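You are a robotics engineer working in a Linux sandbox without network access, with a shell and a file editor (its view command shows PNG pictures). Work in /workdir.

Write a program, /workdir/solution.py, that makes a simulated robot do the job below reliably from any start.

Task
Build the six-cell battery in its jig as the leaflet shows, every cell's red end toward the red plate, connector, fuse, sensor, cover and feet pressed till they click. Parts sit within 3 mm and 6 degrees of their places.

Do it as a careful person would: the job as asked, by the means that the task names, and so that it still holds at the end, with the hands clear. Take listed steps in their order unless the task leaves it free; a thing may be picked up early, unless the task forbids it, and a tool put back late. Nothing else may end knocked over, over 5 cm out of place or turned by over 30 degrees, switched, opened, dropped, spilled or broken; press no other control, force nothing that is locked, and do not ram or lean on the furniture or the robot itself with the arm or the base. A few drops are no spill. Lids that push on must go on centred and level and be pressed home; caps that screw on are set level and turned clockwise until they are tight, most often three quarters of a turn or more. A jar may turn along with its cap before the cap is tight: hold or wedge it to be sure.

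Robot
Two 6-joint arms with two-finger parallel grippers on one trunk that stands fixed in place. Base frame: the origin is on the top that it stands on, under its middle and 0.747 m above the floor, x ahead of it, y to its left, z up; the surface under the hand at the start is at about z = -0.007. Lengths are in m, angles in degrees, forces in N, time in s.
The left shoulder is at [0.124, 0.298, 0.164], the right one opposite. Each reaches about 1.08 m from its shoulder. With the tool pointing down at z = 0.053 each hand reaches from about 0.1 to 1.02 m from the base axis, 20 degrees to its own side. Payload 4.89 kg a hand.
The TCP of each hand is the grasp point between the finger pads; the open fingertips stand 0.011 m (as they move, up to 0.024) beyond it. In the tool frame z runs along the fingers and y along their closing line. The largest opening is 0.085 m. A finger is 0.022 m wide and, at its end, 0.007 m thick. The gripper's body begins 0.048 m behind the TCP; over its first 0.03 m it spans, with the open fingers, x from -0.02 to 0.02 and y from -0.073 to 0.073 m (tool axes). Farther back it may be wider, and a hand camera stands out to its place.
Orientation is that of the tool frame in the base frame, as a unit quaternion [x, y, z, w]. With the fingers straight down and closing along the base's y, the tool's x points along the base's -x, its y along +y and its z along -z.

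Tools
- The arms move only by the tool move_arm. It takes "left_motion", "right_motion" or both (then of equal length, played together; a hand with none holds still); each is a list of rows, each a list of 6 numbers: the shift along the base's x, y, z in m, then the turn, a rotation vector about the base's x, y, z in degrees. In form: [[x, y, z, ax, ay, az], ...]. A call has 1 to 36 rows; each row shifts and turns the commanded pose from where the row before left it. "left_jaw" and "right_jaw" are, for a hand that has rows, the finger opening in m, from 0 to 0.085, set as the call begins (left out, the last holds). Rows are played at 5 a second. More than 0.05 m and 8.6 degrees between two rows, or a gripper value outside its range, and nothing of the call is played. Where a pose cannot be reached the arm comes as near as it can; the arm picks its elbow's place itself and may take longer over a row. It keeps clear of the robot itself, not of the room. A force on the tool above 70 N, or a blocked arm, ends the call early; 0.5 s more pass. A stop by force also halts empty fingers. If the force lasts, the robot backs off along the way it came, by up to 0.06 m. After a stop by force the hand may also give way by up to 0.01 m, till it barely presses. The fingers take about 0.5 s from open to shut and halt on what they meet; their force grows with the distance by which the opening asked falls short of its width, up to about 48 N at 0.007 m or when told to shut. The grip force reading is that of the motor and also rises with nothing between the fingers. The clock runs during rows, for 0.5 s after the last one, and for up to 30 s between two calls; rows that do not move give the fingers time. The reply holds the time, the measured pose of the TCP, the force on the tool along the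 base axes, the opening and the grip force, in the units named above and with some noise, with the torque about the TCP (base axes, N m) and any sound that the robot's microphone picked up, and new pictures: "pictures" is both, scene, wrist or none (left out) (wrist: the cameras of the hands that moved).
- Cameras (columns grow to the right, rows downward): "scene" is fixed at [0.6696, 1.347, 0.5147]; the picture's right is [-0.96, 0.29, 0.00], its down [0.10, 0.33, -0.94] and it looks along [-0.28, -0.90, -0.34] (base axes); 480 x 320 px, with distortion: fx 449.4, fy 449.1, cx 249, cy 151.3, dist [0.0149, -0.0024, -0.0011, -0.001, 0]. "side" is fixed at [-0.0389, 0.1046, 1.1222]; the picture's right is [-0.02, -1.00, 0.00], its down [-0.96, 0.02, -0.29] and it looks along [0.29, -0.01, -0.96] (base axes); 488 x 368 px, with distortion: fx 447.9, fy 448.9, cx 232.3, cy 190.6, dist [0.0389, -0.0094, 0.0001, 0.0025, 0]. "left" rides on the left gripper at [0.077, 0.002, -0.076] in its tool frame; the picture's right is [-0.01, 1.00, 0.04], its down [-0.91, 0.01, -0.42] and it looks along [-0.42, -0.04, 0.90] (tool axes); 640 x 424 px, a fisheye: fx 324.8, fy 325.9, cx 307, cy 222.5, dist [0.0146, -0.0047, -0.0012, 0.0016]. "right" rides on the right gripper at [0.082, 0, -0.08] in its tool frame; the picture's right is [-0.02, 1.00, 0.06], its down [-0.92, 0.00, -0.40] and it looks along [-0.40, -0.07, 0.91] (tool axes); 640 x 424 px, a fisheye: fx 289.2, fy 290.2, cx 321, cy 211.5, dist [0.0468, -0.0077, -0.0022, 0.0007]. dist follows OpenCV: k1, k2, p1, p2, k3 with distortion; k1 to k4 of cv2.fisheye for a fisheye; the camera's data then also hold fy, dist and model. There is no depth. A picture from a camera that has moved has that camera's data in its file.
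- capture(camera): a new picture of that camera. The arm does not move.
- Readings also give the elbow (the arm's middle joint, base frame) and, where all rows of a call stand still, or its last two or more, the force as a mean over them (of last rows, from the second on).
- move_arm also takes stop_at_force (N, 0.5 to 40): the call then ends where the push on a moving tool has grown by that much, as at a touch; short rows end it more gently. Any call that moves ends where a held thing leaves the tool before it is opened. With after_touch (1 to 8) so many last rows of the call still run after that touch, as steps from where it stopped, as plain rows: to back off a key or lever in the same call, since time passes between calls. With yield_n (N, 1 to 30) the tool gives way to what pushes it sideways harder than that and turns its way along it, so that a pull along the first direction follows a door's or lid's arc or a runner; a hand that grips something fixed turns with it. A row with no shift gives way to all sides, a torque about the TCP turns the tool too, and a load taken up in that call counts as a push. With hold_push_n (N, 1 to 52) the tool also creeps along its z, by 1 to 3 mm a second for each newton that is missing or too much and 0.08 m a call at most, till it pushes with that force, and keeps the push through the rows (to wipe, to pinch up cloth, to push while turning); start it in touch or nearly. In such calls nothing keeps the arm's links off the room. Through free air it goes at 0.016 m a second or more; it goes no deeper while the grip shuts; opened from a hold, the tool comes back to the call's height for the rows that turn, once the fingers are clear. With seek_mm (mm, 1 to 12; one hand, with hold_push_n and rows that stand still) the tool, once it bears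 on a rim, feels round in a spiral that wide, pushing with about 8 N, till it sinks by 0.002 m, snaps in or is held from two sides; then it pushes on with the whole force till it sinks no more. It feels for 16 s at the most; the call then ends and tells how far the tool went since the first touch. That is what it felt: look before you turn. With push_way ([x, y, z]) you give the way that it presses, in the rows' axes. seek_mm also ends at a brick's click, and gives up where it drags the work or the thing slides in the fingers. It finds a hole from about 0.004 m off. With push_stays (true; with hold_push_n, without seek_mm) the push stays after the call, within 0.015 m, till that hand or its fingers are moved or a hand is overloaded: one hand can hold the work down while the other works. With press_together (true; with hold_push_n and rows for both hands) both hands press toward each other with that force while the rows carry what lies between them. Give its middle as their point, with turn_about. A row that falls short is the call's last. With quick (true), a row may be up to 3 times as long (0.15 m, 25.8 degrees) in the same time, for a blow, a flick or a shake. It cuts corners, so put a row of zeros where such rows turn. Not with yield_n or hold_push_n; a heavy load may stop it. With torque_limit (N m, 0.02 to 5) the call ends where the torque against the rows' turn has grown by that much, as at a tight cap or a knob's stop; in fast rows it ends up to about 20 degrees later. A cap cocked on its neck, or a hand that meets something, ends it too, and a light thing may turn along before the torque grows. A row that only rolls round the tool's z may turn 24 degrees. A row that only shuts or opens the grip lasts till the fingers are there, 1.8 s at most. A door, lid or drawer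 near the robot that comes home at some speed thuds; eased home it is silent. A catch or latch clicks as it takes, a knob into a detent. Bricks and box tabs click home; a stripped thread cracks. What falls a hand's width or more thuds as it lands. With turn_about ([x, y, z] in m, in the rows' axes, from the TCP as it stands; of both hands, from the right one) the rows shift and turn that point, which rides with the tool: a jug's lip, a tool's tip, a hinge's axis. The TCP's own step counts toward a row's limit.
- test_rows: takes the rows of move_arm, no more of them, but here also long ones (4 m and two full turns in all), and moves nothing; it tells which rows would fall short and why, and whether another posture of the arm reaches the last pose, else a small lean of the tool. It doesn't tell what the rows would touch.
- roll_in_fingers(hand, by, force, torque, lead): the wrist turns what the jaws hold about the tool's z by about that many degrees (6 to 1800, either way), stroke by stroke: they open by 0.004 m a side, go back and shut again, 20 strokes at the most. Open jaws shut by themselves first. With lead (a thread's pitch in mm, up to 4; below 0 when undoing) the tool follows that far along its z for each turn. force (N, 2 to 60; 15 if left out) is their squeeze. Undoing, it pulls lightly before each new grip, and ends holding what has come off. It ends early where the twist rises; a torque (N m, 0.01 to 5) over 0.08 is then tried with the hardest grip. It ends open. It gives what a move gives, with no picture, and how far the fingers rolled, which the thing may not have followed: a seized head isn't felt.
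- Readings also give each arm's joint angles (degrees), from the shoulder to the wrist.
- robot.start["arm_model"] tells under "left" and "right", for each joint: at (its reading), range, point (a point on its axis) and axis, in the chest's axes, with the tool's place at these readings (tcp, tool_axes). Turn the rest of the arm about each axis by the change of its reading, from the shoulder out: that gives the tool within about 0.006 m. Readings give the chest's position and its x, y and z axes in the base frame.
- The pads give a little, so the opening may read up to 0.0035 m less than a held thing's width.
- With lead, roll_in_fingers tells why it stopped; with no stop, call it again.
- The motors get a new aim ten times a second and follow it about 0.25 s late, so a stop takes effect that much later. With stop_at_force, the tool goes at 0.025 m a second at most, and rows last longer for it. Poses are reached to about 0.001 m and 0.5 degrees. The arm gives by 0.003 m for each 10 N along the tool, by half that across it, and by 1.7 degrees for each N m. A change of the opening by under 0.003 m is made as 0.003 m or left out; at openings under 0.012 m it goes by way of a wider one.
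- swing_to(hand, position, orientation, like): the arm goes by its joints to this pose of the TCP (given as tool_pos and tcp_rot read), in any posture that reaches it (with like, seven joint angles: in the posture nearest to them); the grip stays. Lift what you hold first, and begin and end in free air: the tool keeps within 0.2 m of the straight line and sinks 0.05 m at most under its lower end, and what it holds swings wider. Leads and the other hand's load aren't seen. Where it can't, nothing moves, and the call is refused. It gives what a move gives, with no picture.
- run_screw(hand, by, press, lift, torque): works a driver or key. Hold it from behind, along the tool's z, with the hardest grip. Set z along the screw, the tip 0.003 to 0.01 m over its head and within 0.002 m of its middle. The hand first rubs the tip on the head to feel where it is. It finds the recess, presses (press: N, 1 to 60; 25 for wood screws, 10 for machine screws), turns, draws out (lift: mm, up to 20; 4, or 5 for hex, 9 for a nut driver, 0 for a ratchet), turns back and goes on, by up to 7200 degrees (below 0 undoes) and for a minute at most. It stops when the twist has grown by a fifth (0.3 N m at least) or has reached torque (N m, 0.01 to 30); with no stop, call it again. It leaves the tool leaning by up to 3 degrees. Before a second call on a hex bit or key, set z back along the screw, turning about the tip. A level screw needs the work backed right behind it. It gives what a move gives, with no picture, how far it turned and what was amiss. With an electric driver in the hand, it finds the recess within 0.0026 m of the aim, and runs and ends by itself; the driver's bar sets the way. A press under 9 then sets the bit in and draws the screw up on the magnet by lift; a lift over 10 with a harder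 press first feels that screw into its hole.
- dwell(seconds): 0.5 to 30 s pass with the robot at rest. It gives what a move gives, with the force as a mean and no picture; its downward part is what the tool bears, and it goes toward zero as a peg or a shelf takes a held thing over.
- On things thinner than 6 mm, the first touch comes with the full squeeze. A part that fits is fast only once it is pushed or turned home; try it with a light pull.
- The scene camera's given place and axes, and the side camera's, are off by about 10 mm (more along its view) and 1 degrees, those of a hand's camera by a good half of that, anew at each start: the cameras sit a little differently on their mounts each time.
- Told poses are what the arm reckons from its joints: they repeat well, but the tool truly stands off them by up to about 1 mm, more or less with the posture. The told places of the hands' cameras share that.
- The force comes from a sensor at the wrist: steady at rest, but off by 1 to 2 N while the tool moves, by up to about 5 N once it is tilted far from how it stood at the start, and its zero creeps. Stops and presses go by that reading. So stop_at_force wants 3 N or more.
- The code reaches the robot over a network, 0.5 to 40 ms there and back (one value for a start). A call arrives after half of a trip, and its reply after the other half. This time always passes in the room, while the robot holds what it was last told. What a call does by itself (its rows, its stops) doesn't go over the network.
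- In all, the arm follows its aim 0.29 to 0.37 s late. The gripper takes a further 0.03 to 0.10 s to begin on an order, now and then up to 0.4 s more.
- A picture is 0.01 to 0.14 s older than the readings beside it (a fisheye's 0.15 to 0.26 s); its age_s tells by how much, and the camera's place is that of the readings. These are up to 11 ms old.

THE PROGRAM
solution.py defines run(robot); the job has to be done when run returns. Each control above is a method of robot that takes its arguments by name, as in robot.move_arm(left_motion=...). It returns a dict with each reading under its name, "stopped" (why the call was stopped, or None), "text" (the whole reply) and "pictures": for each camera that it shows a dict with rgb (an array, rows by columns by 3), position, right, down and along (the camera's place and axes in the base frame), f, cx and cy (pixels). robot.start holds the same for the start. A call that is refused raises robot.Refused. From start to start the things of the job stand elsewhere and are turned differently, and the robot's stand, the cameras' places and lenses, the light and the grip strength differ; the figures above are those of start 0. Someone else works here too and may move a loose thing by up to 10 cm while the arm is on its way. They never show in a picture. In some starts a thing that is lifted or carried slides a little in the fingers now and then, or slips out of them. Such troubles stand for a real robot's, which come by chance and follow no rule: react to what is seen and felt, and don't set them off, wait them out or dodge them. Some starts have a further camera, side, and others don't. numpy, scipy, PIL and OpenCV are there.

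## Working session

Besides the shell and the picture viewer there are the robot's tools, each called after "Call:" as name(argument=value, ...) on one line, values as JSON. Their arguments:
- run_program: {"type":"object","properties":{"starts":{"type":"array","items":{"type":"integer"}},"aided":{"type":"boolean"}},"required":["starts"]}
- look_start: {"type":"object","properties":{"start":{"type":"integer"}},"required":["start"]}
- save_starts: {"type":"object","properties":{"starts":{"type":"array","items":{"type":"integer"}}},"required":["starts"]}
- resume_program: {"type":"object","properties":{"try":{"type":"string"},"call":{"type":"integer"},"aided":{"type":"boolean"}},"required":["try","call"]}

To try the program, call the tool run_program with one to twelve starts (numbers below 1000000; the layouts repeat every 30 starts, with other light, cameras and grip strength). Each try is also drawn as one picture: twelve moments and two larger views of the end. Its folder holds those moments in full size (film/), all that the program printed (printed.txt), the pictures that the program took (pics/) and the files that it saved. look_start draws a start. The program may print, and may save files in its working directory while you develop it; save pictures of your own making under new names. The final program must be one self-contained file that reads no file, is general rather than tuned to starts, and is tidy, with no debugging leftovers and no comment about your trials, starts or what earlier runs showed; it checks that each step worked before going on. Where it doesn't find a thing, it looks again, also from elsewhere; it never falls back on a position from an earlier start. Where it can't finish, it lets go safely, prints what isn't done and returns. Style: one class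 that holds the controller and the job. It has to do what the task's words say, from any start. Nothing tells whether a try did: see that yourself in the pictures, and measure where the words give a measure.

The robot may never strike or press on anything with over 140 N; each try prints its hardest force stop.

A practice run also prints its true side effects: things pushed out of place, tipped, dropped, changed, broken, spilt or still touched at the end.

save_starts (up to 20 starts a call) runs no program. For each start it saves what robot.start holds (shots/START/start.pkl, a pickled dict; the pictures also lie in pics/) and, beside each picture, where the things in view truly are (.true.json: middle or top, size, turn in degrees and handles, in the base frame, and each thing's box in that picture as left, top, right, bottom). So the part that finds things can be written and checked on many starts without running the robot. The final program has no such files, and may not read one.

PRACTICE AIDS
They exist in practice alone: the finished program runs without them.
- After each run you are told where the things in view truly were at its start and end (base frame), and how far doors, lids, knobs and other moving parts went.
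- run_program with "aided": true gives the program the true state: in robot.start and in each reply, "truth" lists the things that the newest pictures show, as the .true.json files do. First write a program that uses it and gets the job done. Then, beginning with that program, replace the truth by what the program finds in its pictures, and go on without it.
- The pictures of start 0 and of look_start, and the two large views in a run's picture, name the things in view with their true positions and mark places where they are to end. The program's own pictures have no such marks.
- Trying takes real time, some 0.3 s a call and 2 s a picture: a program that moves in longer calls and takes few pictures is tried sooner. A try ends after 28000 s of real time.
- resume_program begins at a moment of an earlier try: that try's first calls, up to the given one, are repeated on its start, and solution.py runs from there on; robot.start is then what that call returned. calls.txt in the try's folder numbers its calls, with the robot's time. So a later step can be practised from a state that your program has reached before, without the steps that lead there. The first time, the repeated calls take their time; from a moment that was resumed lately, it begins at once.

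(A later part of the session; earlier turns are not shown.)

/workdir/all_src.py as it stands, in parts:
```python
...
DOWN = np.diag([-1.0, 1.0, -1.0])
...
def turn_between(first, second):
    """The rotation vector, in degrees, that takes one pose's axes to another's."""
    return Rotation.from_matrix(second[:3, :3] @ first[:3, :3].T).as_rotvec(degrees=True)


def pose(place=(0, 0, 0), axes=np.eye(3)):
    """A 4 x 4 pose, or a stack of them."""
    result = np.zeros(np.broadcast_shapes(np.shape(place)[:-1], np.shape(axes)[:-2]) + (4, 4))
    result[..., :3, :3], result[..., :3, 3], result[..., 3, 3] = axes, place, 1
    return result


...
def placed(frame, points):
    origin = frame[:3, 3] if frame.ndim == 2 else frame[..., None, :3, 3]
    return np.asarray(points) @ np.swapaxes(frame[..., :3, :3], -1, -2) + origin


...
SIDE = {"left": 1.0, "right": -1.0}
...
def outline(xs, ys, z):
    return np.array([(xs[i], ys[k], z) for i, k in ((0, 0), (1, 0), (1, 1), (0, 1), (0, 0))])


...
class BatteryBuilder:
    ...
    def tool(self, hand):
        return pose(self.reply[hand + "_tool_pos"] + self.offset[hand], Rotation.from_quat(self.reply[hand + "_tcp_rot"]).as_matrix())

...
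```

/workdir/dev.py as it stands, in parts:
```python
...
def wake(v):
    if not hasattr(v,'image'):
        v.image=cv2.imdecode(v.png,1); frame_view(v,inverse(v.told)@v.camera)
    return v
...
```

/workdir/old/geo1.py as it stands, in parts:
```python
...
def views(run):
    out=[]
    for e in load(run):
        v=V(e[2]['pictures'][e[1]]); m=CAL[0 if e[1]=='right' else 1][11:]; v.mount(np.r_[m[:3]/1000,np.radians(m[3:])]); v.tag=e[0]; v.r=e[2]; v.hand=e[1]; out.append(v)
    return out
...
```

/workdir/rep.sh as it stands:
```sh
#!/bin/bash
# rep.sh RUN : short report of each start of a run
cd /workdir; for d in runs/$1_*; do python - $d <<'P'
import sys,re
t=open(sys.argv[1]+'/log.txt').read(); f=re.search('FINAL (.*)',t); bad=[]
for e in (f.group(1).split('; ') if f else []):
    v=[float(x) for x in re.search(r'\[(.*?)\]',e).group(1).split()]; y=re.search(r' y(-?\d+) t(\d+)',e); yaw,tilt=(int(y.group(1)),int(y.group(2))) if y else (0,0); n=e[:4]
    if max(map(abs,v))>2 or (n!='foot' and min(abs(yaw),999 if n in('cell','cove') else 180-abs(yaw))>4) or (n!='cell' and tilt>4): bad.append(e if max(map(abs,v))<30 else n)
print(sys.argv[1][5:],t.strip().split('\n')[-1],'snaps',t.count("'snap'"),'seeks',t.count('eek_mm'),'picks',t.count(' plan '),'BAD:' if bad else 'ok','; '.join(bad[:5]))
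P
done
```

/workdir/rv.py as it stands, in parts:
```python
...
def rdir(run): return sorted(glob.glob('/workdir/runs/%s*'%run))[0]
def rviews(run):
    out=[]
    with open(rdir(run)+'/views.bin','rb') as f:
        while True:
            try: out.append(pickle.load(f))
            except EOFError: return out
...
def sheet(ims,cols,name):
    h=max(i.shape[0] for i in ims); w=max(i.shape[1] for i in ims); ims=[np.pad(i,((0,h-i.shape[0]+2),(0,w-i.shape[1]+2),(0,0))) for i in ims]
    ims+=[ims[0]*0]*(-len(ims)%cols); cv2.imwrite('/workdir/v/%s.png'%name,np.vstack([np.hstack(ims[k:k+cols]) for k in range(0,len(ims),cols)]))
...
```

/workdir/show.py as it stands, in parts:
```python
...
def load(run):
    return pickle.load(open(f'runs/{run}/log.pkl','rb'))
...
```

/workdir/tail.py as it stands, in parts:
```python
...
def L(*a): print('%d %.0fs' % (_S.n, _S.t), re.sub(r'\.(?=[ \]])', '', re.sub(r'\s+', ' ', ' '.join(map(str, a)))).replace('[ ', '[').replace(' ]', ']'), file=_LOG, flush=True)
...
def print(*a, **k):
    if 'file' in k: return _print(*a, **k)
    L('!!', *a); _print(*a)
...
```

Call:
run_program(starts=[67,68,70,71,72,73,74], aided=true)

```text
start 67: the program ran to its end; ended at 1293 s after 1116 calls; force stops 0; side effects: none; picture: runs/021_start67/film.png
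truly, at the start (base frame, m): battery shell middle [0.526, 0.196, 0.007], turned 39.0 degrees; minus plate middle [0.383, 0.164, 0.006], turned -26.0 degrees; link plate middle [0.115, 0.116, 0.0], turned 75.0 degrees; link plate middle [0.438, -0.072, 0.0], turned 140.0 degrees; plus plate middle [0.455, 0.319, 0.003], turned -170.0 degrees; battery cell middle [0.197, -0.112, 0.0], turned -72.0 degrees; battery cell middle [0.407, -0.216, 0.0], turned 25.0 degrees; battery cell middle [0.159, -0.194, 0.0], turned -123.0 degrees; battery cell middle [0.458, -0.328, 0.007], turned -98.0 degrees; battery cell middle [0.281, -0.641, 0.0], turned -166.0 degrees; battery cell middle [0.206, -0.422, 0.007], turned 111.0 degrees; protection board middle [0.257, -0.55, 0.007], turned 62.0 degrees; battery connector middle [0.4, -0.32, 0.001], turned -146.0 degrees; thermal fuse middle [0.399, -0.459, 0.001], turned -112.0 degrees; heat sensor middle [0.4, -0.531, 0.001], turned -179.0 degrees; battery cover middle [0.266, 0.324, 0.001], turned -4.0 degrees
truly, at the end (base frame, m): battery shell middle [0.322, -0.14, 0.011], turned -96.0 degrees; minus plate middle [0.329, -0.027, 0.014], turned 84.0 degrees; link plate middle [0.32, -0.102, 0.014], turned 84.0 degrees; link plate middle [0.312, -0.178, 0.014], turned -96.0 degrees; plus plate middle [0.304, -0.253, 0.014], turned 83.0 degrees; battery cell middle [0.318, -0.217, 0.014], turned -96.0 degrees; battery cell middle [0.304, -0.139, 0.014], turned -96.0 degrees; battery cell middle [0.328, -0.141, 0.014], turned -96.0 degrees; battery cell middle [0.296, -0.214, 0.014], turned -96.0 degrees; battery cell middle [0.312, -0.063, 0.014], turned -96.0 degrees; battery cell middle [0.336, -0.066, 0.014],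 turned -96.0 degrees; protection board middle [0.35, -0.097, 0.014], turned 84.0 degrees; battery connector middle [0.342, -0.162, 0.016], turned 84.0 degrees; thermal fuse middle [0.339, -0.194, 0.015], turned 83.0 degrees; battery cover middle [0.322, -0.14, 0.021], turned -96.0 degrees; rubber foot middle [0.355, -0.045, 0.029], turned 69.0 degrees
cell: the fingers didn't close on the cell
cell: the cell wasn't where it had been seen
The battery is built.

start 68: the program ran to its end; ended at 289 s after 254 calls; force stops 3, the hardest at 119 N; side effects: none; picture: runs/021_start68/film.png
truly, at the start (base frame, m): battery shell middle [0.606, 0.369, 0.005], turned -54.0 degrees; minus plate middle [0.464, 0.088, 0.0], turned 150.0 degrees; link plate middle [0.314, 0.447, 0.006], turned -63.0 degrees; link plate middle [0.257, 0.361, 0.0], turned -69.0 degrees; plus plate middle [0.213, 0.467, 0.0], turned 118.0 degrees; battery cell middle [0.23, -0.192, 0.006], turned 131.0 degrees; battery cell middle [0.425, -0.394, 0.006], turned 120.0 degrees; battery cell middle [0.435, -0.001, 0.0], turned -172.0 degrees; battery cell middle [0.446, -0.492, 0.0], turned -129.0 degrees; battery cell middle [0.501, -0.242, 0.0], turned -121.0 degrees; battery cell middle [0.211, -0.319, 0.006], turned -60.0 degrees; protection board middle [0.302, -0.143, 0.006], turned 23.0 degrees; battery connector middle [0.133, 0.089, -0.005], turned -61.0 degrees; thermal fuse middle [0.373, -0.334, 0.001], turned -167.0 degrees; heat sensor middle [0.413, -0.054, -0.005], turned -36.0 degrees; battery cover middle [0.429, 0.344, 0.003], turned 84.0 degrees
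truly, at the end (base frame, m): battery shell middle [0.607, 0.37, 0.005], turned -54.0 degrees; minus plate middle [0.453, 0.095, -0.007], turned -31.0 degrees; link plate middle [0.314, 0.447, 0.006], turned -63.0 degrees; link plate middle [0.253, 0.375, -0.007], turned 105.0 degrees; plus plate middle [0.213, 0.467, 0.0], turned 118.0 degrees; battery cell middle [0.228, -0.197, 0.006], turned 137.0 degrees; battery cell middle [0.425, -0.394, 0.006], turned 120.0 degrees; battery cell middle [0.386, -0.071, 0.0], turned -100.0 degrees; battery cell middle [0.446, -0.492, 0.0], turned -129.0 degrees; battery cell middle [0.501, -0.242, 0.0], turned -121.0 degrees; battery cell middle [0.211, -0.319, 0.006], turned -60.0 degrees; protection board middle [0.289, -0.161, 0.001], turned 19.0 degrees; battery connector middle [0.093, 0.035, -0.005], turned -23.0 degrees; thermal fuse middle [0.373, -0.334, 0.001], turned -167.0 degrees; heat sensor middle [0.377, -0.113, -0.005], turned -10.0 degrees; battery cover middle [0.434, 0.347, 0.003], turned 85.0 degrees
Stopping: the jig wasn't found
Not fitted: shell, minus plate, link plate, plus plate, board, connector, fuse, sensor, cell, cover, foot

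start 70: the program ran to its end; ended at 1431 s after 1155 calls; force stops 0; side effects: none; picture: runs/021_start70/film.png
truly, at the start (base frame, m): battery shell middle [0.287, 0.253, 0.007], turned -92.0 degrees; minus plate middle [0.073, -0.038, 0.0], turned -154.0 degrees; link plate middle [0.294, 0.393, 0.006], turned 96.0 degrees; link plate middle [0.12, -0.118, 0.0], turned 171.0 degrees; plus plate middle [0.049, 0.256, 0.0], turned 79.0 degrees; battery cell middle [0.221, -0.617, 0.0], turned -86.0 degrees; battery cell middle [0.176, -0.425, 0.006], turned -50.0 degrees; battery cell middle [0.309, -0.346, 0.006], turned 91.0 degrees; battery cell middle [0.421, -0.203, 0.0], turned 116.0 degrees; battery cell middle [0.538, -0.317, 0.0], turned -36.0 degrees; battery cell middle [0.254, -0.586, 0.0], turned 154.0 degrees; protection board middle [0.212, -0.307, 0.006], turned 28.0 degrees; battery connector middle [0.395, -0.057, -0.005], turned 140.0 degrees; thermal fuse middle [0.15, -0.245, -0.001], turned -123.0 degrees; heat sensor middle [0.427, -0.545, -0.005], turned -108.0 degrees; battery cover middle [0.452, 0.334, 0.001], turned -60.0 degrees
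truly, at the end (base frame, m): battery shell middle [0.26, -0.057, 0.011], turned -93.0 degrees; minus plate middle [0.26, 0.05, 0.013], turned 87.0 degrees; link plate middle [0.254, -0.092, 0.013], turned -93.0 degrees; link plate middle [0.257, -0.022, 0.013], turned 87.0 degrees; plus plate middle [0.25, -0.163, 0.013], turned 87.0 degrees; battery cell middle [0.27, 0.013, 0.013], turned -93.0 degrees; battery cell middle [0.244, -0.057, 0.013], turned -93.0 degrees; battery cell middle [0.263, -0.128, 0.013], turned -93.0 degrees; battery cell middle [0.248, 0.014, 0.013], turned -93.0 degrees; battery cell middle [0.241, -0.127, 0.013], turned -93.0 degrees; battery cell middle [0.266, -0.057, 0.013], turned -93.0 degrees; protection board middle [0.284, -0.014, 0.013], turned 87.0 degrees; battery connector middle [0.281, -0.076, 0.016], turned -92.0 degrees; thermal fuse middle [0.28, -0.106, 0.014], turned -93.0 degrees; heat sensor middle [0.279, -0.128, 0.013], turned -93.0 degrees; battery cover middle [0.26, -0.057, 0.019], turned -93.0 degrees
fuse: the left arm stopped short: stopped in row 15 (left hand): the held thing left the tool; the commanded pose is now the measured one
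cell: the right arm can't go that way
The battery is built.

start 71: the program ran to its end; ended at 1210 s after 1052 calls; force stops 0; side effects: none; picture: runs/021_start71/film.png
truly, at the start (base frame, m): battery shell middle [0.239, 0.332, 0.009], turned -78.0 degrees; minus plate middle [0.151, 0.03, 0.002], turned -45.0 degrees; link plate middle [0.173, 0.289, 0.008], turned -172.0 degrees; link plate middle [0.197, 0.176, 0.008], turned -90.0 degrees; plus plate middle [0.135, 0.237, 0.006], turned 98.0 degrees; battery cell middle [0.21, -0.11, 0.002], turned 132.0 degrees; battery cell middle [0.434, -0.429, 0.008], turned 128.0 degrees; battery cell middle [0.395, 0.04, 0.002], turned 158.0 degrees; battery cell middle [0.606, -0.307, 0.002], turned 60.0 degrees; battery cell middle [0.178, -0.198, 0.002], turned 106.0 degrees; battery cell middle [0.295, -0.19, 0.008], turned 22.0 degrees; protection board middle [0.279, -0.423, 0.008], turned -38.0 degrees; battery connector middle [0.391, -0.041, -0.003], turned 114.0 degrees; thermal fuse middle [0.442, -0.356, 0.004], turned -86.0 degrees; heat sensor middle [0.131, -0.063, -0.003], turned 173.0 degrees; battery cover middle [0.352, 0.339, 0.005], turned -83.0 degrees
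truly, at the end (base frame, m): battery shell middle [0.287, 0.0, 0.012], turned -79.0 degrees; minus plate middle [0.263, 0.102, 0.014], turned 101.0 degrees; link plate middle [0.275, 0.034, 0.014], turned 101.0 degrees; link plate middle [0.289, -0.035, 0.014], turned 101.0 degrees; plus plate middle [0.302, -0.104, 0.014], turned -79.0 degrees; battery cell middle [0.306, -0.067, 0.015], turned -79.0 degrees; battery cell middle [0.258, 0.066, 0.015], turned -79.0 degrees; battery cell middle [0.285, -0.071, 0.015], turned -79.0 degrees; battery cell middle [0.271, -0.003, 0.015], turned -79.0 degrees; battery cell middle [0.28, 0.07, 0.015], turned -79.0 degrees; battery cell middle [0.293, 0.001, 0.015], turned -79.0 degrees; protection board middle [0.3, 0.047, 0.015], turned -79.0 degrees; battery connector middle [0.312, -0.013, 0.017], turned -79.0 degrees; thermal fuse middle [0.317, -0.042, 0.015], turned -79.0 degrees; heat sensor middle [0.321, -0.063, 0.015], turned -80.0 degrees; battery cover middle [0.287, 0.0, 0.021], turned -79.0 degrees
The battery is built.

start 72: the program ran to its end; ended at 1466 s after 1294 calls; force stops 0; side effects: none; picture: runs/021_start72/film.png
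truly, at the start (base frame, m): battery shell middle [0.356, 0.251, 0.012], turned 122.0 degrees; minus plate middle [0.35, 0.009, 0.005], turned -4.0 degrees; link plate middle [0.097, 0.146, 0.005], turned -96.0 degrees; link plate middle [0.184, 0.17, 0.011], turned 129.0 degrees; plus plate middle [0.22, 0.219, 0.011], turned 99.0 degrees; battery cell middle [0.17, -0.127, 0.005], turned 37.0 degrees; battery cell middle [0.367, -0.251, 0.009], turned -72.0 degrees; battery cell middle [0.305, -0.385, 0.011], turned 162.0 degrees; battery cell middle [0.31, -0.56, 0.011], turned -46.0 degrees; battery cell middle [0.184, -0.222, 0.005], turned -48.0 degrees; battery cell middle [0.342, -0.167, 0.005], turned -74.0 degrees; protection board middle [0.263, -0.276, 0.002], turned 178.0 degrees; battery connector middle [0.43, -0.544, 0.006], turned 21.0 degrees; thermal fuse middle [0.167, -0.481, 0.0], turned 61.0 degrees; heat sensor middle [0.209, -0.47, 0.006], turned -35.0 degrees; battery cover middle [0.1, 0.301, 0.007], turned 178.0 degrees
truly, at the end (base frame, m): battery shell middle [0.258, -0.114, 0.016], turned -85.0 degrees; battery cell middle [0.236, -0.044, 0.018], turned -85.0 degrees; battery cell middle [0.264, -0.114, 0.018], turned -85.0 degrees; battery cell middle [0.269, -0.185, 0.019], turned -85.0 degrees; battery connector middle [0.282, -0.13, 0.02], turned -85.0 degrees; battery cover middle [0.258, -0.114, 0.025], turned -85.0 degrees; rubber foot middle [0.288, -0.205, 0.032], turned -96.0 degrees; rubber foot middle [0.272, -0.019, 0.032], turned 14.0 degrees; leaflet middle [0.558, -0.092, 0.124], turned -85.0 degrees
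cover: the right arm stopped short: stopped in row 34 (right hand): the held thing left the tool; the commanded pose is now the measured one
cover: the cover isn't home in its seat
The battery is built.

start 73: the program ran to its end; ended at 1525 s after 1284 calls; force stops 0; side effects: none; picture: runs/021_start73/film.png
truly, at the start (base frame, m): battery shell middle [0.246, 0.25, 0.009], turned -91.0 degrees; minus plate middle [0.277, 0.029, 0.011], turned -5.0 degrees; link plate middle [0.122, 0.211, 0.0], turned 15.0 degrees; link plate middle [0.371, 0.128, 0.008], turned 2.0 degrees; plus plate middle [0.15, 0.269, 0.008], turned -55.0 degrees; battery cell middle [0.174, -0.034, 0.002], turned -98.0 degrees; battery cell middle [0.135, -0.277, 0.002], turned -44.0 degrees; battery cell middle [0.53, -0.218, 0.002], turned -83.0 degrees; battery cell middle [0.53, -0.568, 0.002], turned -113.0 degrees; battery cell middle [0.366, -0.343, 0.008], turned -138.0 degrees; battery cell middle [0.402, -0.185, 0.002], turned -133.0 degrees; protection board middle [0.585, -0.26, 0.002], turned 96.0 degrees; battery connector middle [0.389, -0.555, -0.003], turned 36.0 degrees; thermal fuse middle [0.23, -0.442, -0.003], turned 141.0 degrees; heat sensor middle [0.454, -0.321, 0.003], turned -49.0 degrees; battery cover middle [0.418, -0.026, 0.0], turned -61.0 degrees
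truly, at the end (base frame, m): battery shell middle [0.307, -0.075, 0.012], turned -75.0 degrees; minus plate middle [0.278, 0.019, 0.014], turned -75.0 degrees; link plate middle [0.294, -0.045, 0.014], turned -75.0 degrees; link plate middle [0.311, -0.108, 0.014], turned -75.0 degrees; plus plate middle [0.328, -0.172, 0.014], turned 105.0 degrees; battery cell middle [0.313, -0.074, 0.014], turned -75.0 degrees; battery cell middle [0.31, -0.143, 0.014], turned -75.0 degrees; battery cell middle [0.293, -0.079, 0.014], turned -75.0 degrees; battery cell middle [0.276, -0.015, 0.014], turned -75.0 degrees; battery cell middle [0.329, -0.138, 0.014], turned -75.0 degrees; protection board middle [0.317, -0.031, 0.014], turned -75.0 degrees; battery connector middle [0.331, -0.086, 0.017], turned -75.0 degrees; thermal fuse middle [0.338, -0.113, 0.014], turned -75.0 degrees; heat sensor middle [0.343, -0.133, 0.014], turned 105.0 degrees; battery cover middle [0.307, -0.075, 0.02], turned -75.0 degrees; rubber foot middle [0.348, -0.153, 0.027], turned -133.0 degrees
link plate: the fingers didn't close on the link plate
link plate: the link plate wasn't where it had been seen
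link plate: the left arm stopped short: stopped in row 11 (left hand): the held thing left the tool; the commanded pose is now the measured one
link plate: the left arm stopped short: stopped in row 11 (left hand): the held thing left the tool; the commanded pose is now the measured one
link plate: the right arm stopped short: stopped in row 3 (right hand): the held thing left the tool; the commanded pose is now the measured one
The battery is built.

start 74: the simulator could not run this start; take another
```

```bash
cd /workdir; ./rep.sh 021 2>&1| cut -c1-200; cut -c1-330 runs/021_start68/log.txt | head -50; head -12 runs/021_start68/calls.txt | cut -c1-400
```

```text
021_start67 1115 1293s done wall 1275 cpu 199 snaps 6 seeks 0 picks 23 BAD: fuse [0.9 -0.4 2.1] y179 t2; foot [0.5 -1.4 2.5] y83 t0; foot [0.6 -2.4 17.5] y83 t0
021_start68 253 289s done wall 286 cpu 30 snaps 0 seeks 0 picks 0 ok 
021_start70 1154 1431s done wall 1357 cpu 216 snaps 6 seeks 0 picks 26 ok 
021_start71 1051 1210s done wall 1211 cpu 201 snaps 6 seeks 0 picks 23 ok 
021_start72 1293 1466s done wall 1523 cpu 218 snaps 6 seeks 0 picks 25 BAD: foot [0.2 0.3 14.4] y-11 t0
021_start73 1283 1524s done wall 1442 cpu 238 snaps 6 seeks 0 picks 29 ok 
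202 228s  l ft_jaw 0.085 [372 23.1 129.3] F [0 1 -0] open 85.2/0 the force on the tool passed its limit at 119 N (the readings are from after the stop) 
208 234s  l ft_jaw 0.085 [364.4 -16.9 115.1] F [2 1 1] open 85.6/0 the force on the tool passed its limit at 76 N (the readings are from after the stop) 
211 237s  l ft_jaw 0.085 [333.2 35.8 99.2] F [10 15 35] open 86.8/3 
214 239s  l ft_jaw 0.085 [337.6 53.4 83.9] F [2 1 2] open 85.2/0 the held thing left the tool 
217 243s  l ft_jaw 0.085 [367.7 -12.6 115.3] F [17 -1 36] open 85.6/0 
220 245s  l ft_jaw 0.085 [366.4 -18.2 119.1] F [2 1 2] open 85.2/0 the force on the tool passed its limit at 70 N (the readings are from after the stop) 
248 284s !! Stopping: the jig wasn't found
249 286s  r ht_jaw 0.085 [329.2 29.5 114.1] F [1 1 -1] open 85.2/0 
253 289s !! Not fitted: shell, minus plate, link plate, plus plate, board, connector, fuse, sensor, cell, cover, foot
253 289s done wall 286 cpu 30
1 0.1 s test_rows
2 0.1 s test_rows
3 4.2 s move_arm
4 4.2 s test_rows
5 4.3 s test_rows
6 6.2 s move_arm
7 6.2 s test_rows
8 6.2 s test_rows
9 8.1 s move_arm
10 8.2 s test_rows
11 8.2 s test_rows
12 10.1 s move_arm
```

View /workdir/runs/021_start68/film.png

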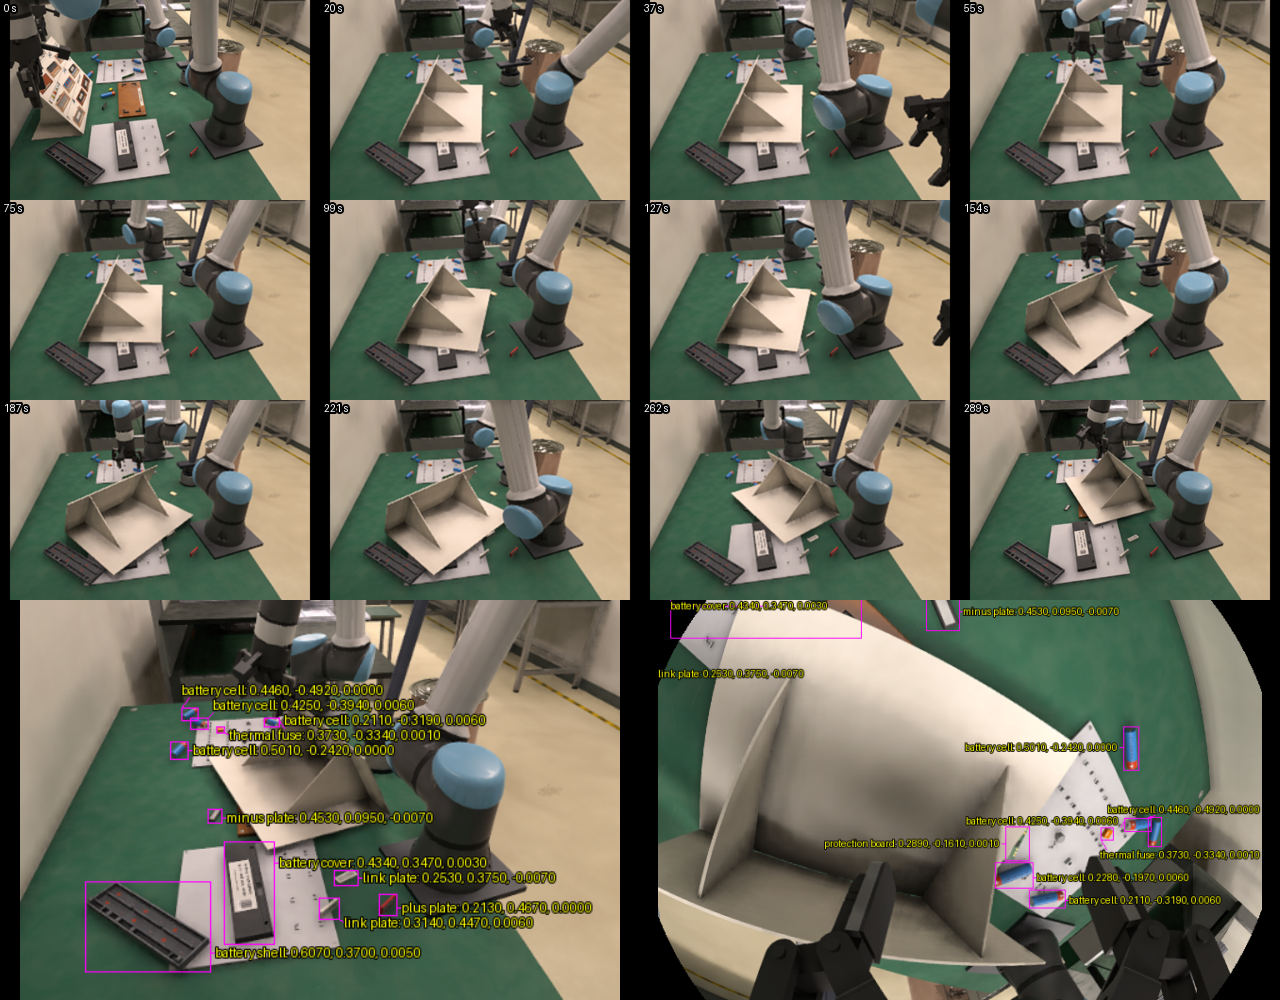

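```bash
cd /workdir; cat > t1.py <<'E'
from rv import *
import json
for s in range(30):
    f='shots/%d/start.pkl'%s
    if not os.path.exists(f): print(s,'-'); continue
    r=pickle.load(open(f,'rb')); L=[]
    for g in glob.glob('shots/%d/**/*.true.json'%s,recursive=True):
        j=json.load(open(g)); j=j if isinstance(j,list) else j.get('things',j)
        L+=[t for t in j if 'leaflet' in t['name']]
    o=[]
    for h in SIDE:
        T=pose(r[h+'_tool_pos'],Rotation.from_quat(r[h+'_tcp_rot']).as_matrix()); o+=[(T[:3,3]*1000).astype(int),int(np.linalg.norm(turn_between(pose(axes=DOWN),T)))]
    print(s,*o,[(np.array(t['centre'])*1000,t['yaw'],t.get('size')) for t in L[:1]],list(r['pictures']))
E
python t1.py; ls runs/021_start68/film | head -20
```

```text
0 [445 468 261] 0 [474  16 251] 0 [] ['scene', 'right', 'left', 'side']
1 [426 620 240] 0 [386  30 322] 0 [] ['scene', 'right', 'left', 'side']
2 [614 217 268] 0 [ 597 -218  307] 0 [] ['scene', 'right', 'left', 'side']
3 [546 129 291] 0 [ 521 -380  253] 0 [] ['scene', 'right', 'left', 'side']
4 [555  74 299] 0 [ 485 -377  322] 0 [] ['scene', 'right', 'left', 'side']
5 [591 266 335] 0 [ 634 -262  293] 0 [] ['scene', 'right', 'left', 'side']
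6 [514 223 265] 0 [ 517 -215  300] 0 [] ['scene', 'right', 'left', 'side']
7 [643  68 238] 0 [ 468 -811  282] 0 [] ['scene', 'right', 'left', 'side']
8 [609 429 306] 0 [ 548 -118  258] 0 [] ['scene', 'right', 'left', 'side']
9 [352 504 257] 0 [474  27 257] 0 [] ['scene', 'right', 'left', 'side']
10 [535 167 238] 0 [ 365 -844  303] 0 [] ['scene', 'right', 'left', 'side']
11 [499 253 287] 0 [ 528 -190  309] 0 [] ['scene', 'right', 'left', 'side']
12 [472 -45 264] 0 [ 165 -801  281] 0 [] ['scene', 'right', 'left', 'side']
13 [473 -26 283] 0 [ 515 -618  328] 0 [] ['scene', 'right', 'left', 'side']
14 [300 774 318] 0 [465  89 282] 0 [] ['scene', 'right', 'left', 'side']
15 [558  49 263] 0 [ 619 -417  321] 0 [] ['scene', 'right', 'left', 'side']
16 [522 205 236] 0 [ 540 -149  272] 0 [] ['scene', 'right', 'left', 'side']
17 [560 -13 336] 0 [ 171 -811  246] 0 [] ['scene', 'right', 'left', 'side']
18 [541 148 246] 0 [ 515 -221  247] 0 [] ['scene', 'right', 'left', 'side']
19 [516 394 266] 0 [558 -56 342] 0 [] ['scene', 'right', 'left', 'side']
20 [625 230 324] 0 [ 607 -398  335] 0 [] ['scene', 'right', 'left', 'side']
21 [555  80 307] 0 [ 479 -292  239] 0 [] ['scene', 'right', 'left', 'side']
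22 [503 247 306] 0 [ 530 -182  288] 0 [] ['scene', 'right', 'left', 'side']
23 [527 192 247] 0 [ 652 -325  265] 0 [] ['scene', 'right', 'left', 'side']
24 [474   1 259] 0 [ 586 -418  261] 0 [] ['scene', 'right', 'left', 'side']
25 [536 164 294] 0 [ 579 -431  303] 0 [] ['scene', 'right', 'left', 'side']
26 [522 204 291] 0 [ 631 -166  265] 0 [] ['scene', 'right', 'left', 'side']
27 [544 304 255] 0 [552 -96 315] 0 [] ['scene', 'right', 'left', 'side']
28 [560  23 241] 0 [ 489 -461  275] 0 [] ['scene', 'right', 'left', 'side']
29 [513 468 235] 0 [558 -57 286] 0 [] ['scene', 'right', 'left', 'side']
00_0s.png
01_20s.png
02_37s.png
03_55s.png
04_75s.png
05_99s.png
06_127s.png
07_154s.png
08_187s.png
09_221s.png
10_262s.png
11_289s.png
```

```bash
cd /workdir; cat > t1.py <<'E'
from rv import *
V=rviews('021_start68')[:9]; ims=[]
for v in V:
    wake(v); print(v.n,v.hand,(v.tool[:3,3]*1000).round(),(v.other[:3,3]*1000).round())
    a=cv2.resize(np.uint8(v.image[...,::-1]),None,fx=.6,fy=.6); cv2.putText(a,'%d %s'%(v.n,v.hand),(3,14),0,.5,(0,255,255)); ims.append(a)
ims=[cv2.resize(cv2.imread('runs/021_start68/film/00_0s.png'),ims[0].shape[1::-1])]+ims[:8]
sheet(ims,3,'x')
E
python t1.py; grep move runs/021_start68/calls.txt | head -12 | tr '\n' ';'
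```

```text
3 right [  91. -122.  260.] [632. 392. 277.]
6 right [ 229. -102.  260.] [632. 392. 277.]
9 right [ 351. -209.  260.] [632. 392. 277.]
12 right [ 414. -358.  260.] [632. 392. 277.]
15 right [ 329. -497.  260.] [632. 392. 277.]
21 left [ 91. 122. 260.] [ 304. -286.  541.]
24 left [229. 102. 260.] [ 304. -286.  541.]
27 left [352. 208. 261.] [ 304. -286.  541.]
30 left [414. 358. 260.] [ 304. -286.  541.]
3 4.2 s move_arm;6 6.2 s move_arm;9 8.1 s move_arm;12 10.1 s move_arm;15 12.1 s move_arm;18 15.7 s move_arm;21 20.0 s move_arm;24 22.0 s move_arm;27 23.9 s move_arm;30 25.9 s move_arm;33 27.8 s move_arm;36 31.0 s move_arm;
```

View /workdir/v/x.png

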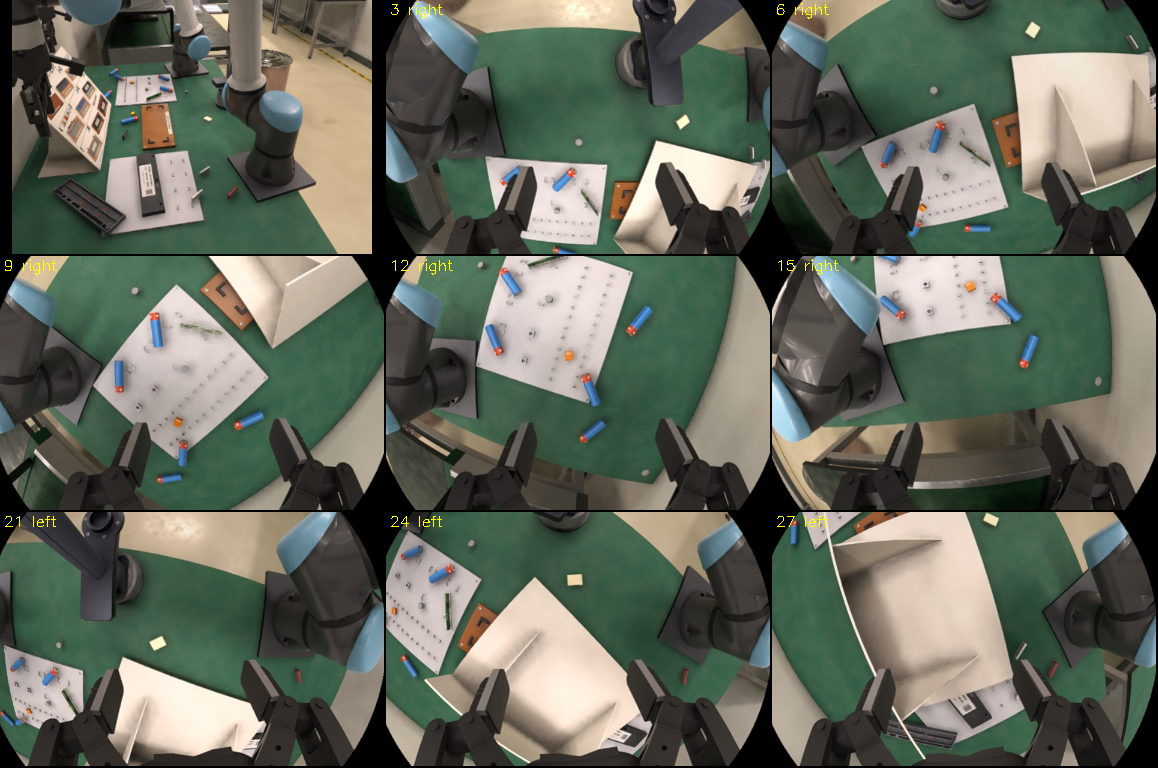

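Call:
save_starts(starts=[68])

```text
shots/68: start.pkl, pics/000_scene.true.json, pics/000_right.true.json, pics/000_left.true.json, pics/000_side.true.json
```

```bash
cd /workdir; cat > leaf.py <<'E'
from rv import *
for pat in sys.argv[1:]:
  for d in sorted(glob.glob('runs/%s*'%pat)):
    if not os.path.exists(d+'/views.bin'): continue
    L=[]
    with open(d+'/views.bin','rb') as f:
        try:
            while True:
                v=pickle.load(f); L+=[(v.n,v.tag,np.r_[np.array(t['centre'])*1000,t['yaw'],t['tilt']]) for t in v.truth if 'leaflet' in t['name']]
        except Exception: pass
    ch=[(a[0],b[0],b[1],(b[2]-a[2]).round().tolist()) for a,b in zip(L,L[1:]) if np.abs(b[2]-a[2]).max()>1.5]
    print(d[5:8],d[14:],len(L),L and L[0][2][:4].astype(int),L and L[-1][0],ch[:2] or '',end='\n' if ch else ' | ')
E
python leaf.py 015 016 017 019 020 021; python -c "
import pickle;r=pickle.load(open('/workdir/shots/68/start.pkl','rb'));print();print(r['left_tool_pos'],r['right_tool_pos'])"
```

```text
015 32 0 [] []  | 015 33 1 [ 553  -91  127 -104] 34  | 015 34 0 [] []  | 015 35 0 [] []  | 015 36 0 [] []  | 015 42 2 [558 -92 124 -85] 34  | 015 43 0 [] []  | 015 44 0 [] []  | 015 47 0 [] []  | 015 48 6 [ 604 -120  118  -92] 712  | 015 49 0 [] []  | 015 51 0 [] []  | 016 32 0 [] []  | 016 33 18 [ 553  -91  127 -104] 888  | 016 34 0 [] []  | 016 36 0 [] []  | 016 48 5 [ 604 -120  118  -92] 1485 [(1362, 1426, 'insert', [2.0, -4.0, 0.0, -1.0, 0.0])]
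016 51 6 [600 -79 116 -99] 934  | 017 45 0 [] []  | 017 46 0 [] []  | 017 50 0 [] []  | 017 52 0 [] []  | 017 53 0 [] []  | 017 54 0 [] []  | 017 55 0 [] []  | 017 56 0 [] []  | 019 52 0 [] []  | 019 54 0 [] []  | 019 56 0 [] []  | 019 57 0 [] []  | 019 58 0 [] []  | 019 59 0 [] []  | 020 60 0 [] []  | 020 61 0 [] []  | 020 62 0 [] []  | 020 63 0 [] []  | 020 64 0 [] []  | 020 65 0 [] []  | 020 66 0 [] []  | 021 67 1 [ 611 -190  121  -95] 905  | 021 68 0 [] []  | 021 70 0 [] []  | 021 71 0 [] []  | 021 72 10 [558 -92 124 -85] 1241  | 021 73 0 [] []  | 
[0.6316, 0.3923, 0.2767] [0.6731, -0.2475, 0.2353]
```

```bash
cd /workdir; ls runs/021_start67/pics | grep scene; cat runs/021_start67/pics/$(ls runs/021_start67/pics | grep scene.json | head -1) | tr -d ' \n' | cut -c1-500; echo; python -c "
import cv2;print(cv2.imread('/workdir/runs/021_start67/film/00_0s.png').shape)"
```

```text
000_scene.json
000_scene.png
1170_scene.json
1170_scene.png
{"position":[-0.0917,-0.0116,0.8301],"right":[-0.1674,-0.9859,0.0],"down":[-0.8823,0.1498,-0.4462],"along":[0.4399,-0.0747,-0.895],"f":221.9,"cx":246.8,"cy":168.6,"fy":222.1,"dist":[0.0366,-0.0082,-0.0015,-0.0021,0],"model":"radial","age_s":0.014}

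(400, 640, 3)
```

```bash
cd /workdir; cat > leaf.py <<'E'
"""leaf.py NNN.. : how far the leaflet moved between the first and last scene picture (mm)"""
from rv import *
import json
for pat in sys.argv[1:]:
  for d in sorted(glob.glob('runs/%s*'%pat)):
    ps=sorted(glob.glob(d+'/pics/*_scene.png'),key=lambda f:int(os.path.basename(f).split('_')[0])); st=glob.glob(d+'/state_*')
    if len(ps)<2 or not st: continue
    F,h=pickle.load(open(st[0],'rb'))['boxes'][0]; j=json.load(open(ps[0][:-3]+'json'))
    P=(placed(F,outline((-.19,.19),(-.13,.13),.04))-j['position'])@np.array([j['right'],j['down'],j['along']]).T; px=P[:,:2]/P[:,2:]*j['f']+(j['cx'],j['cy'])
    a,b=(cv2.imread(p,0) for p in (ps[0],ps[-1])); m=cv2.fillConvexPoly(np.zeros_like(a),px.astype(np.int32),1)
    b=np.uint8(np.clip(b*(np.median(a[m>0])/np.median(b[m>0])),0,255)) if m.any() else b
    p=cv2.goodFeaturesToTrack(a,40,.05,3,mask=m)
    if p is None: print(d[5:8],d[14:],'?',end=' | '); continue
    q,ok,_=cv2.calcOpticalFlowPyrLK(a,b,p,None,winSize=(11,11),maxLevel=2); print(d[5:8],d[14:],'%.1f'%(np.percentile(np.linalg.norm(q-p,axis=-1),35)*P[:,2].mean()/j['f']*1000),end=' | ')
E
python leaf.py 015 016 017 019 020 021
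```

```text
015 32 0.3 | 015 33 0.2 | 015 34 30.6 | 015 35 0.2 | 015 36 0.1 | 015 44 15.6 | 015 48 0.2 | 015 51 0.1 | 016 32 0.2 | 016 33 0.4 | 016 34 0.6 | 016 36 0.1 | 016 48 2.3 | 016 51 0.1 | 017 45 22.1 | 017 46 0.2 | 017 50 0.1 | 017 52 0.3 | 017 53 0.2 | 017 54 0.2 | 017 55 0.2 | 019 52 0.3 | 019 54 0.2 | 019 56 0.2 | 019 57 0.1 | 019 58 0.8 | 019 59 9.5 | 020 60 0.4 | 020 61 282.0 | 020 62 4.3 | 020 63 0.1 | 020 64 0.2 | 020 65 0.2 | 020 66 0.1 | 021 67 1.1 | 021 70 0.8 | 021 71 1.4 | 021 72 1.2 | 021 73 0.2 | 
```

```bash
cd /workdir; cat > fl.py <<'E'
from rv import *
ims=[]
for a in sys.argv[1:]:
    d=rdir(a[:3]+'_start'+a[4:]); ps=sorted(glob.glob(d+'/film/*.png')); ims+=[cv2.resize(cv2.imread(p),(400,250),interpolation=cv2.INTER_AREA) for p in (ps[0],ps[11])]; cv2.putText(ims[-2],a,(3,14),0,.5,(0,255,255))
sheet(ims,4,'x')
E
python fl.py 015_34 015_44 017_45 020_61 020_62 021_71
```

```text
(no output)
```

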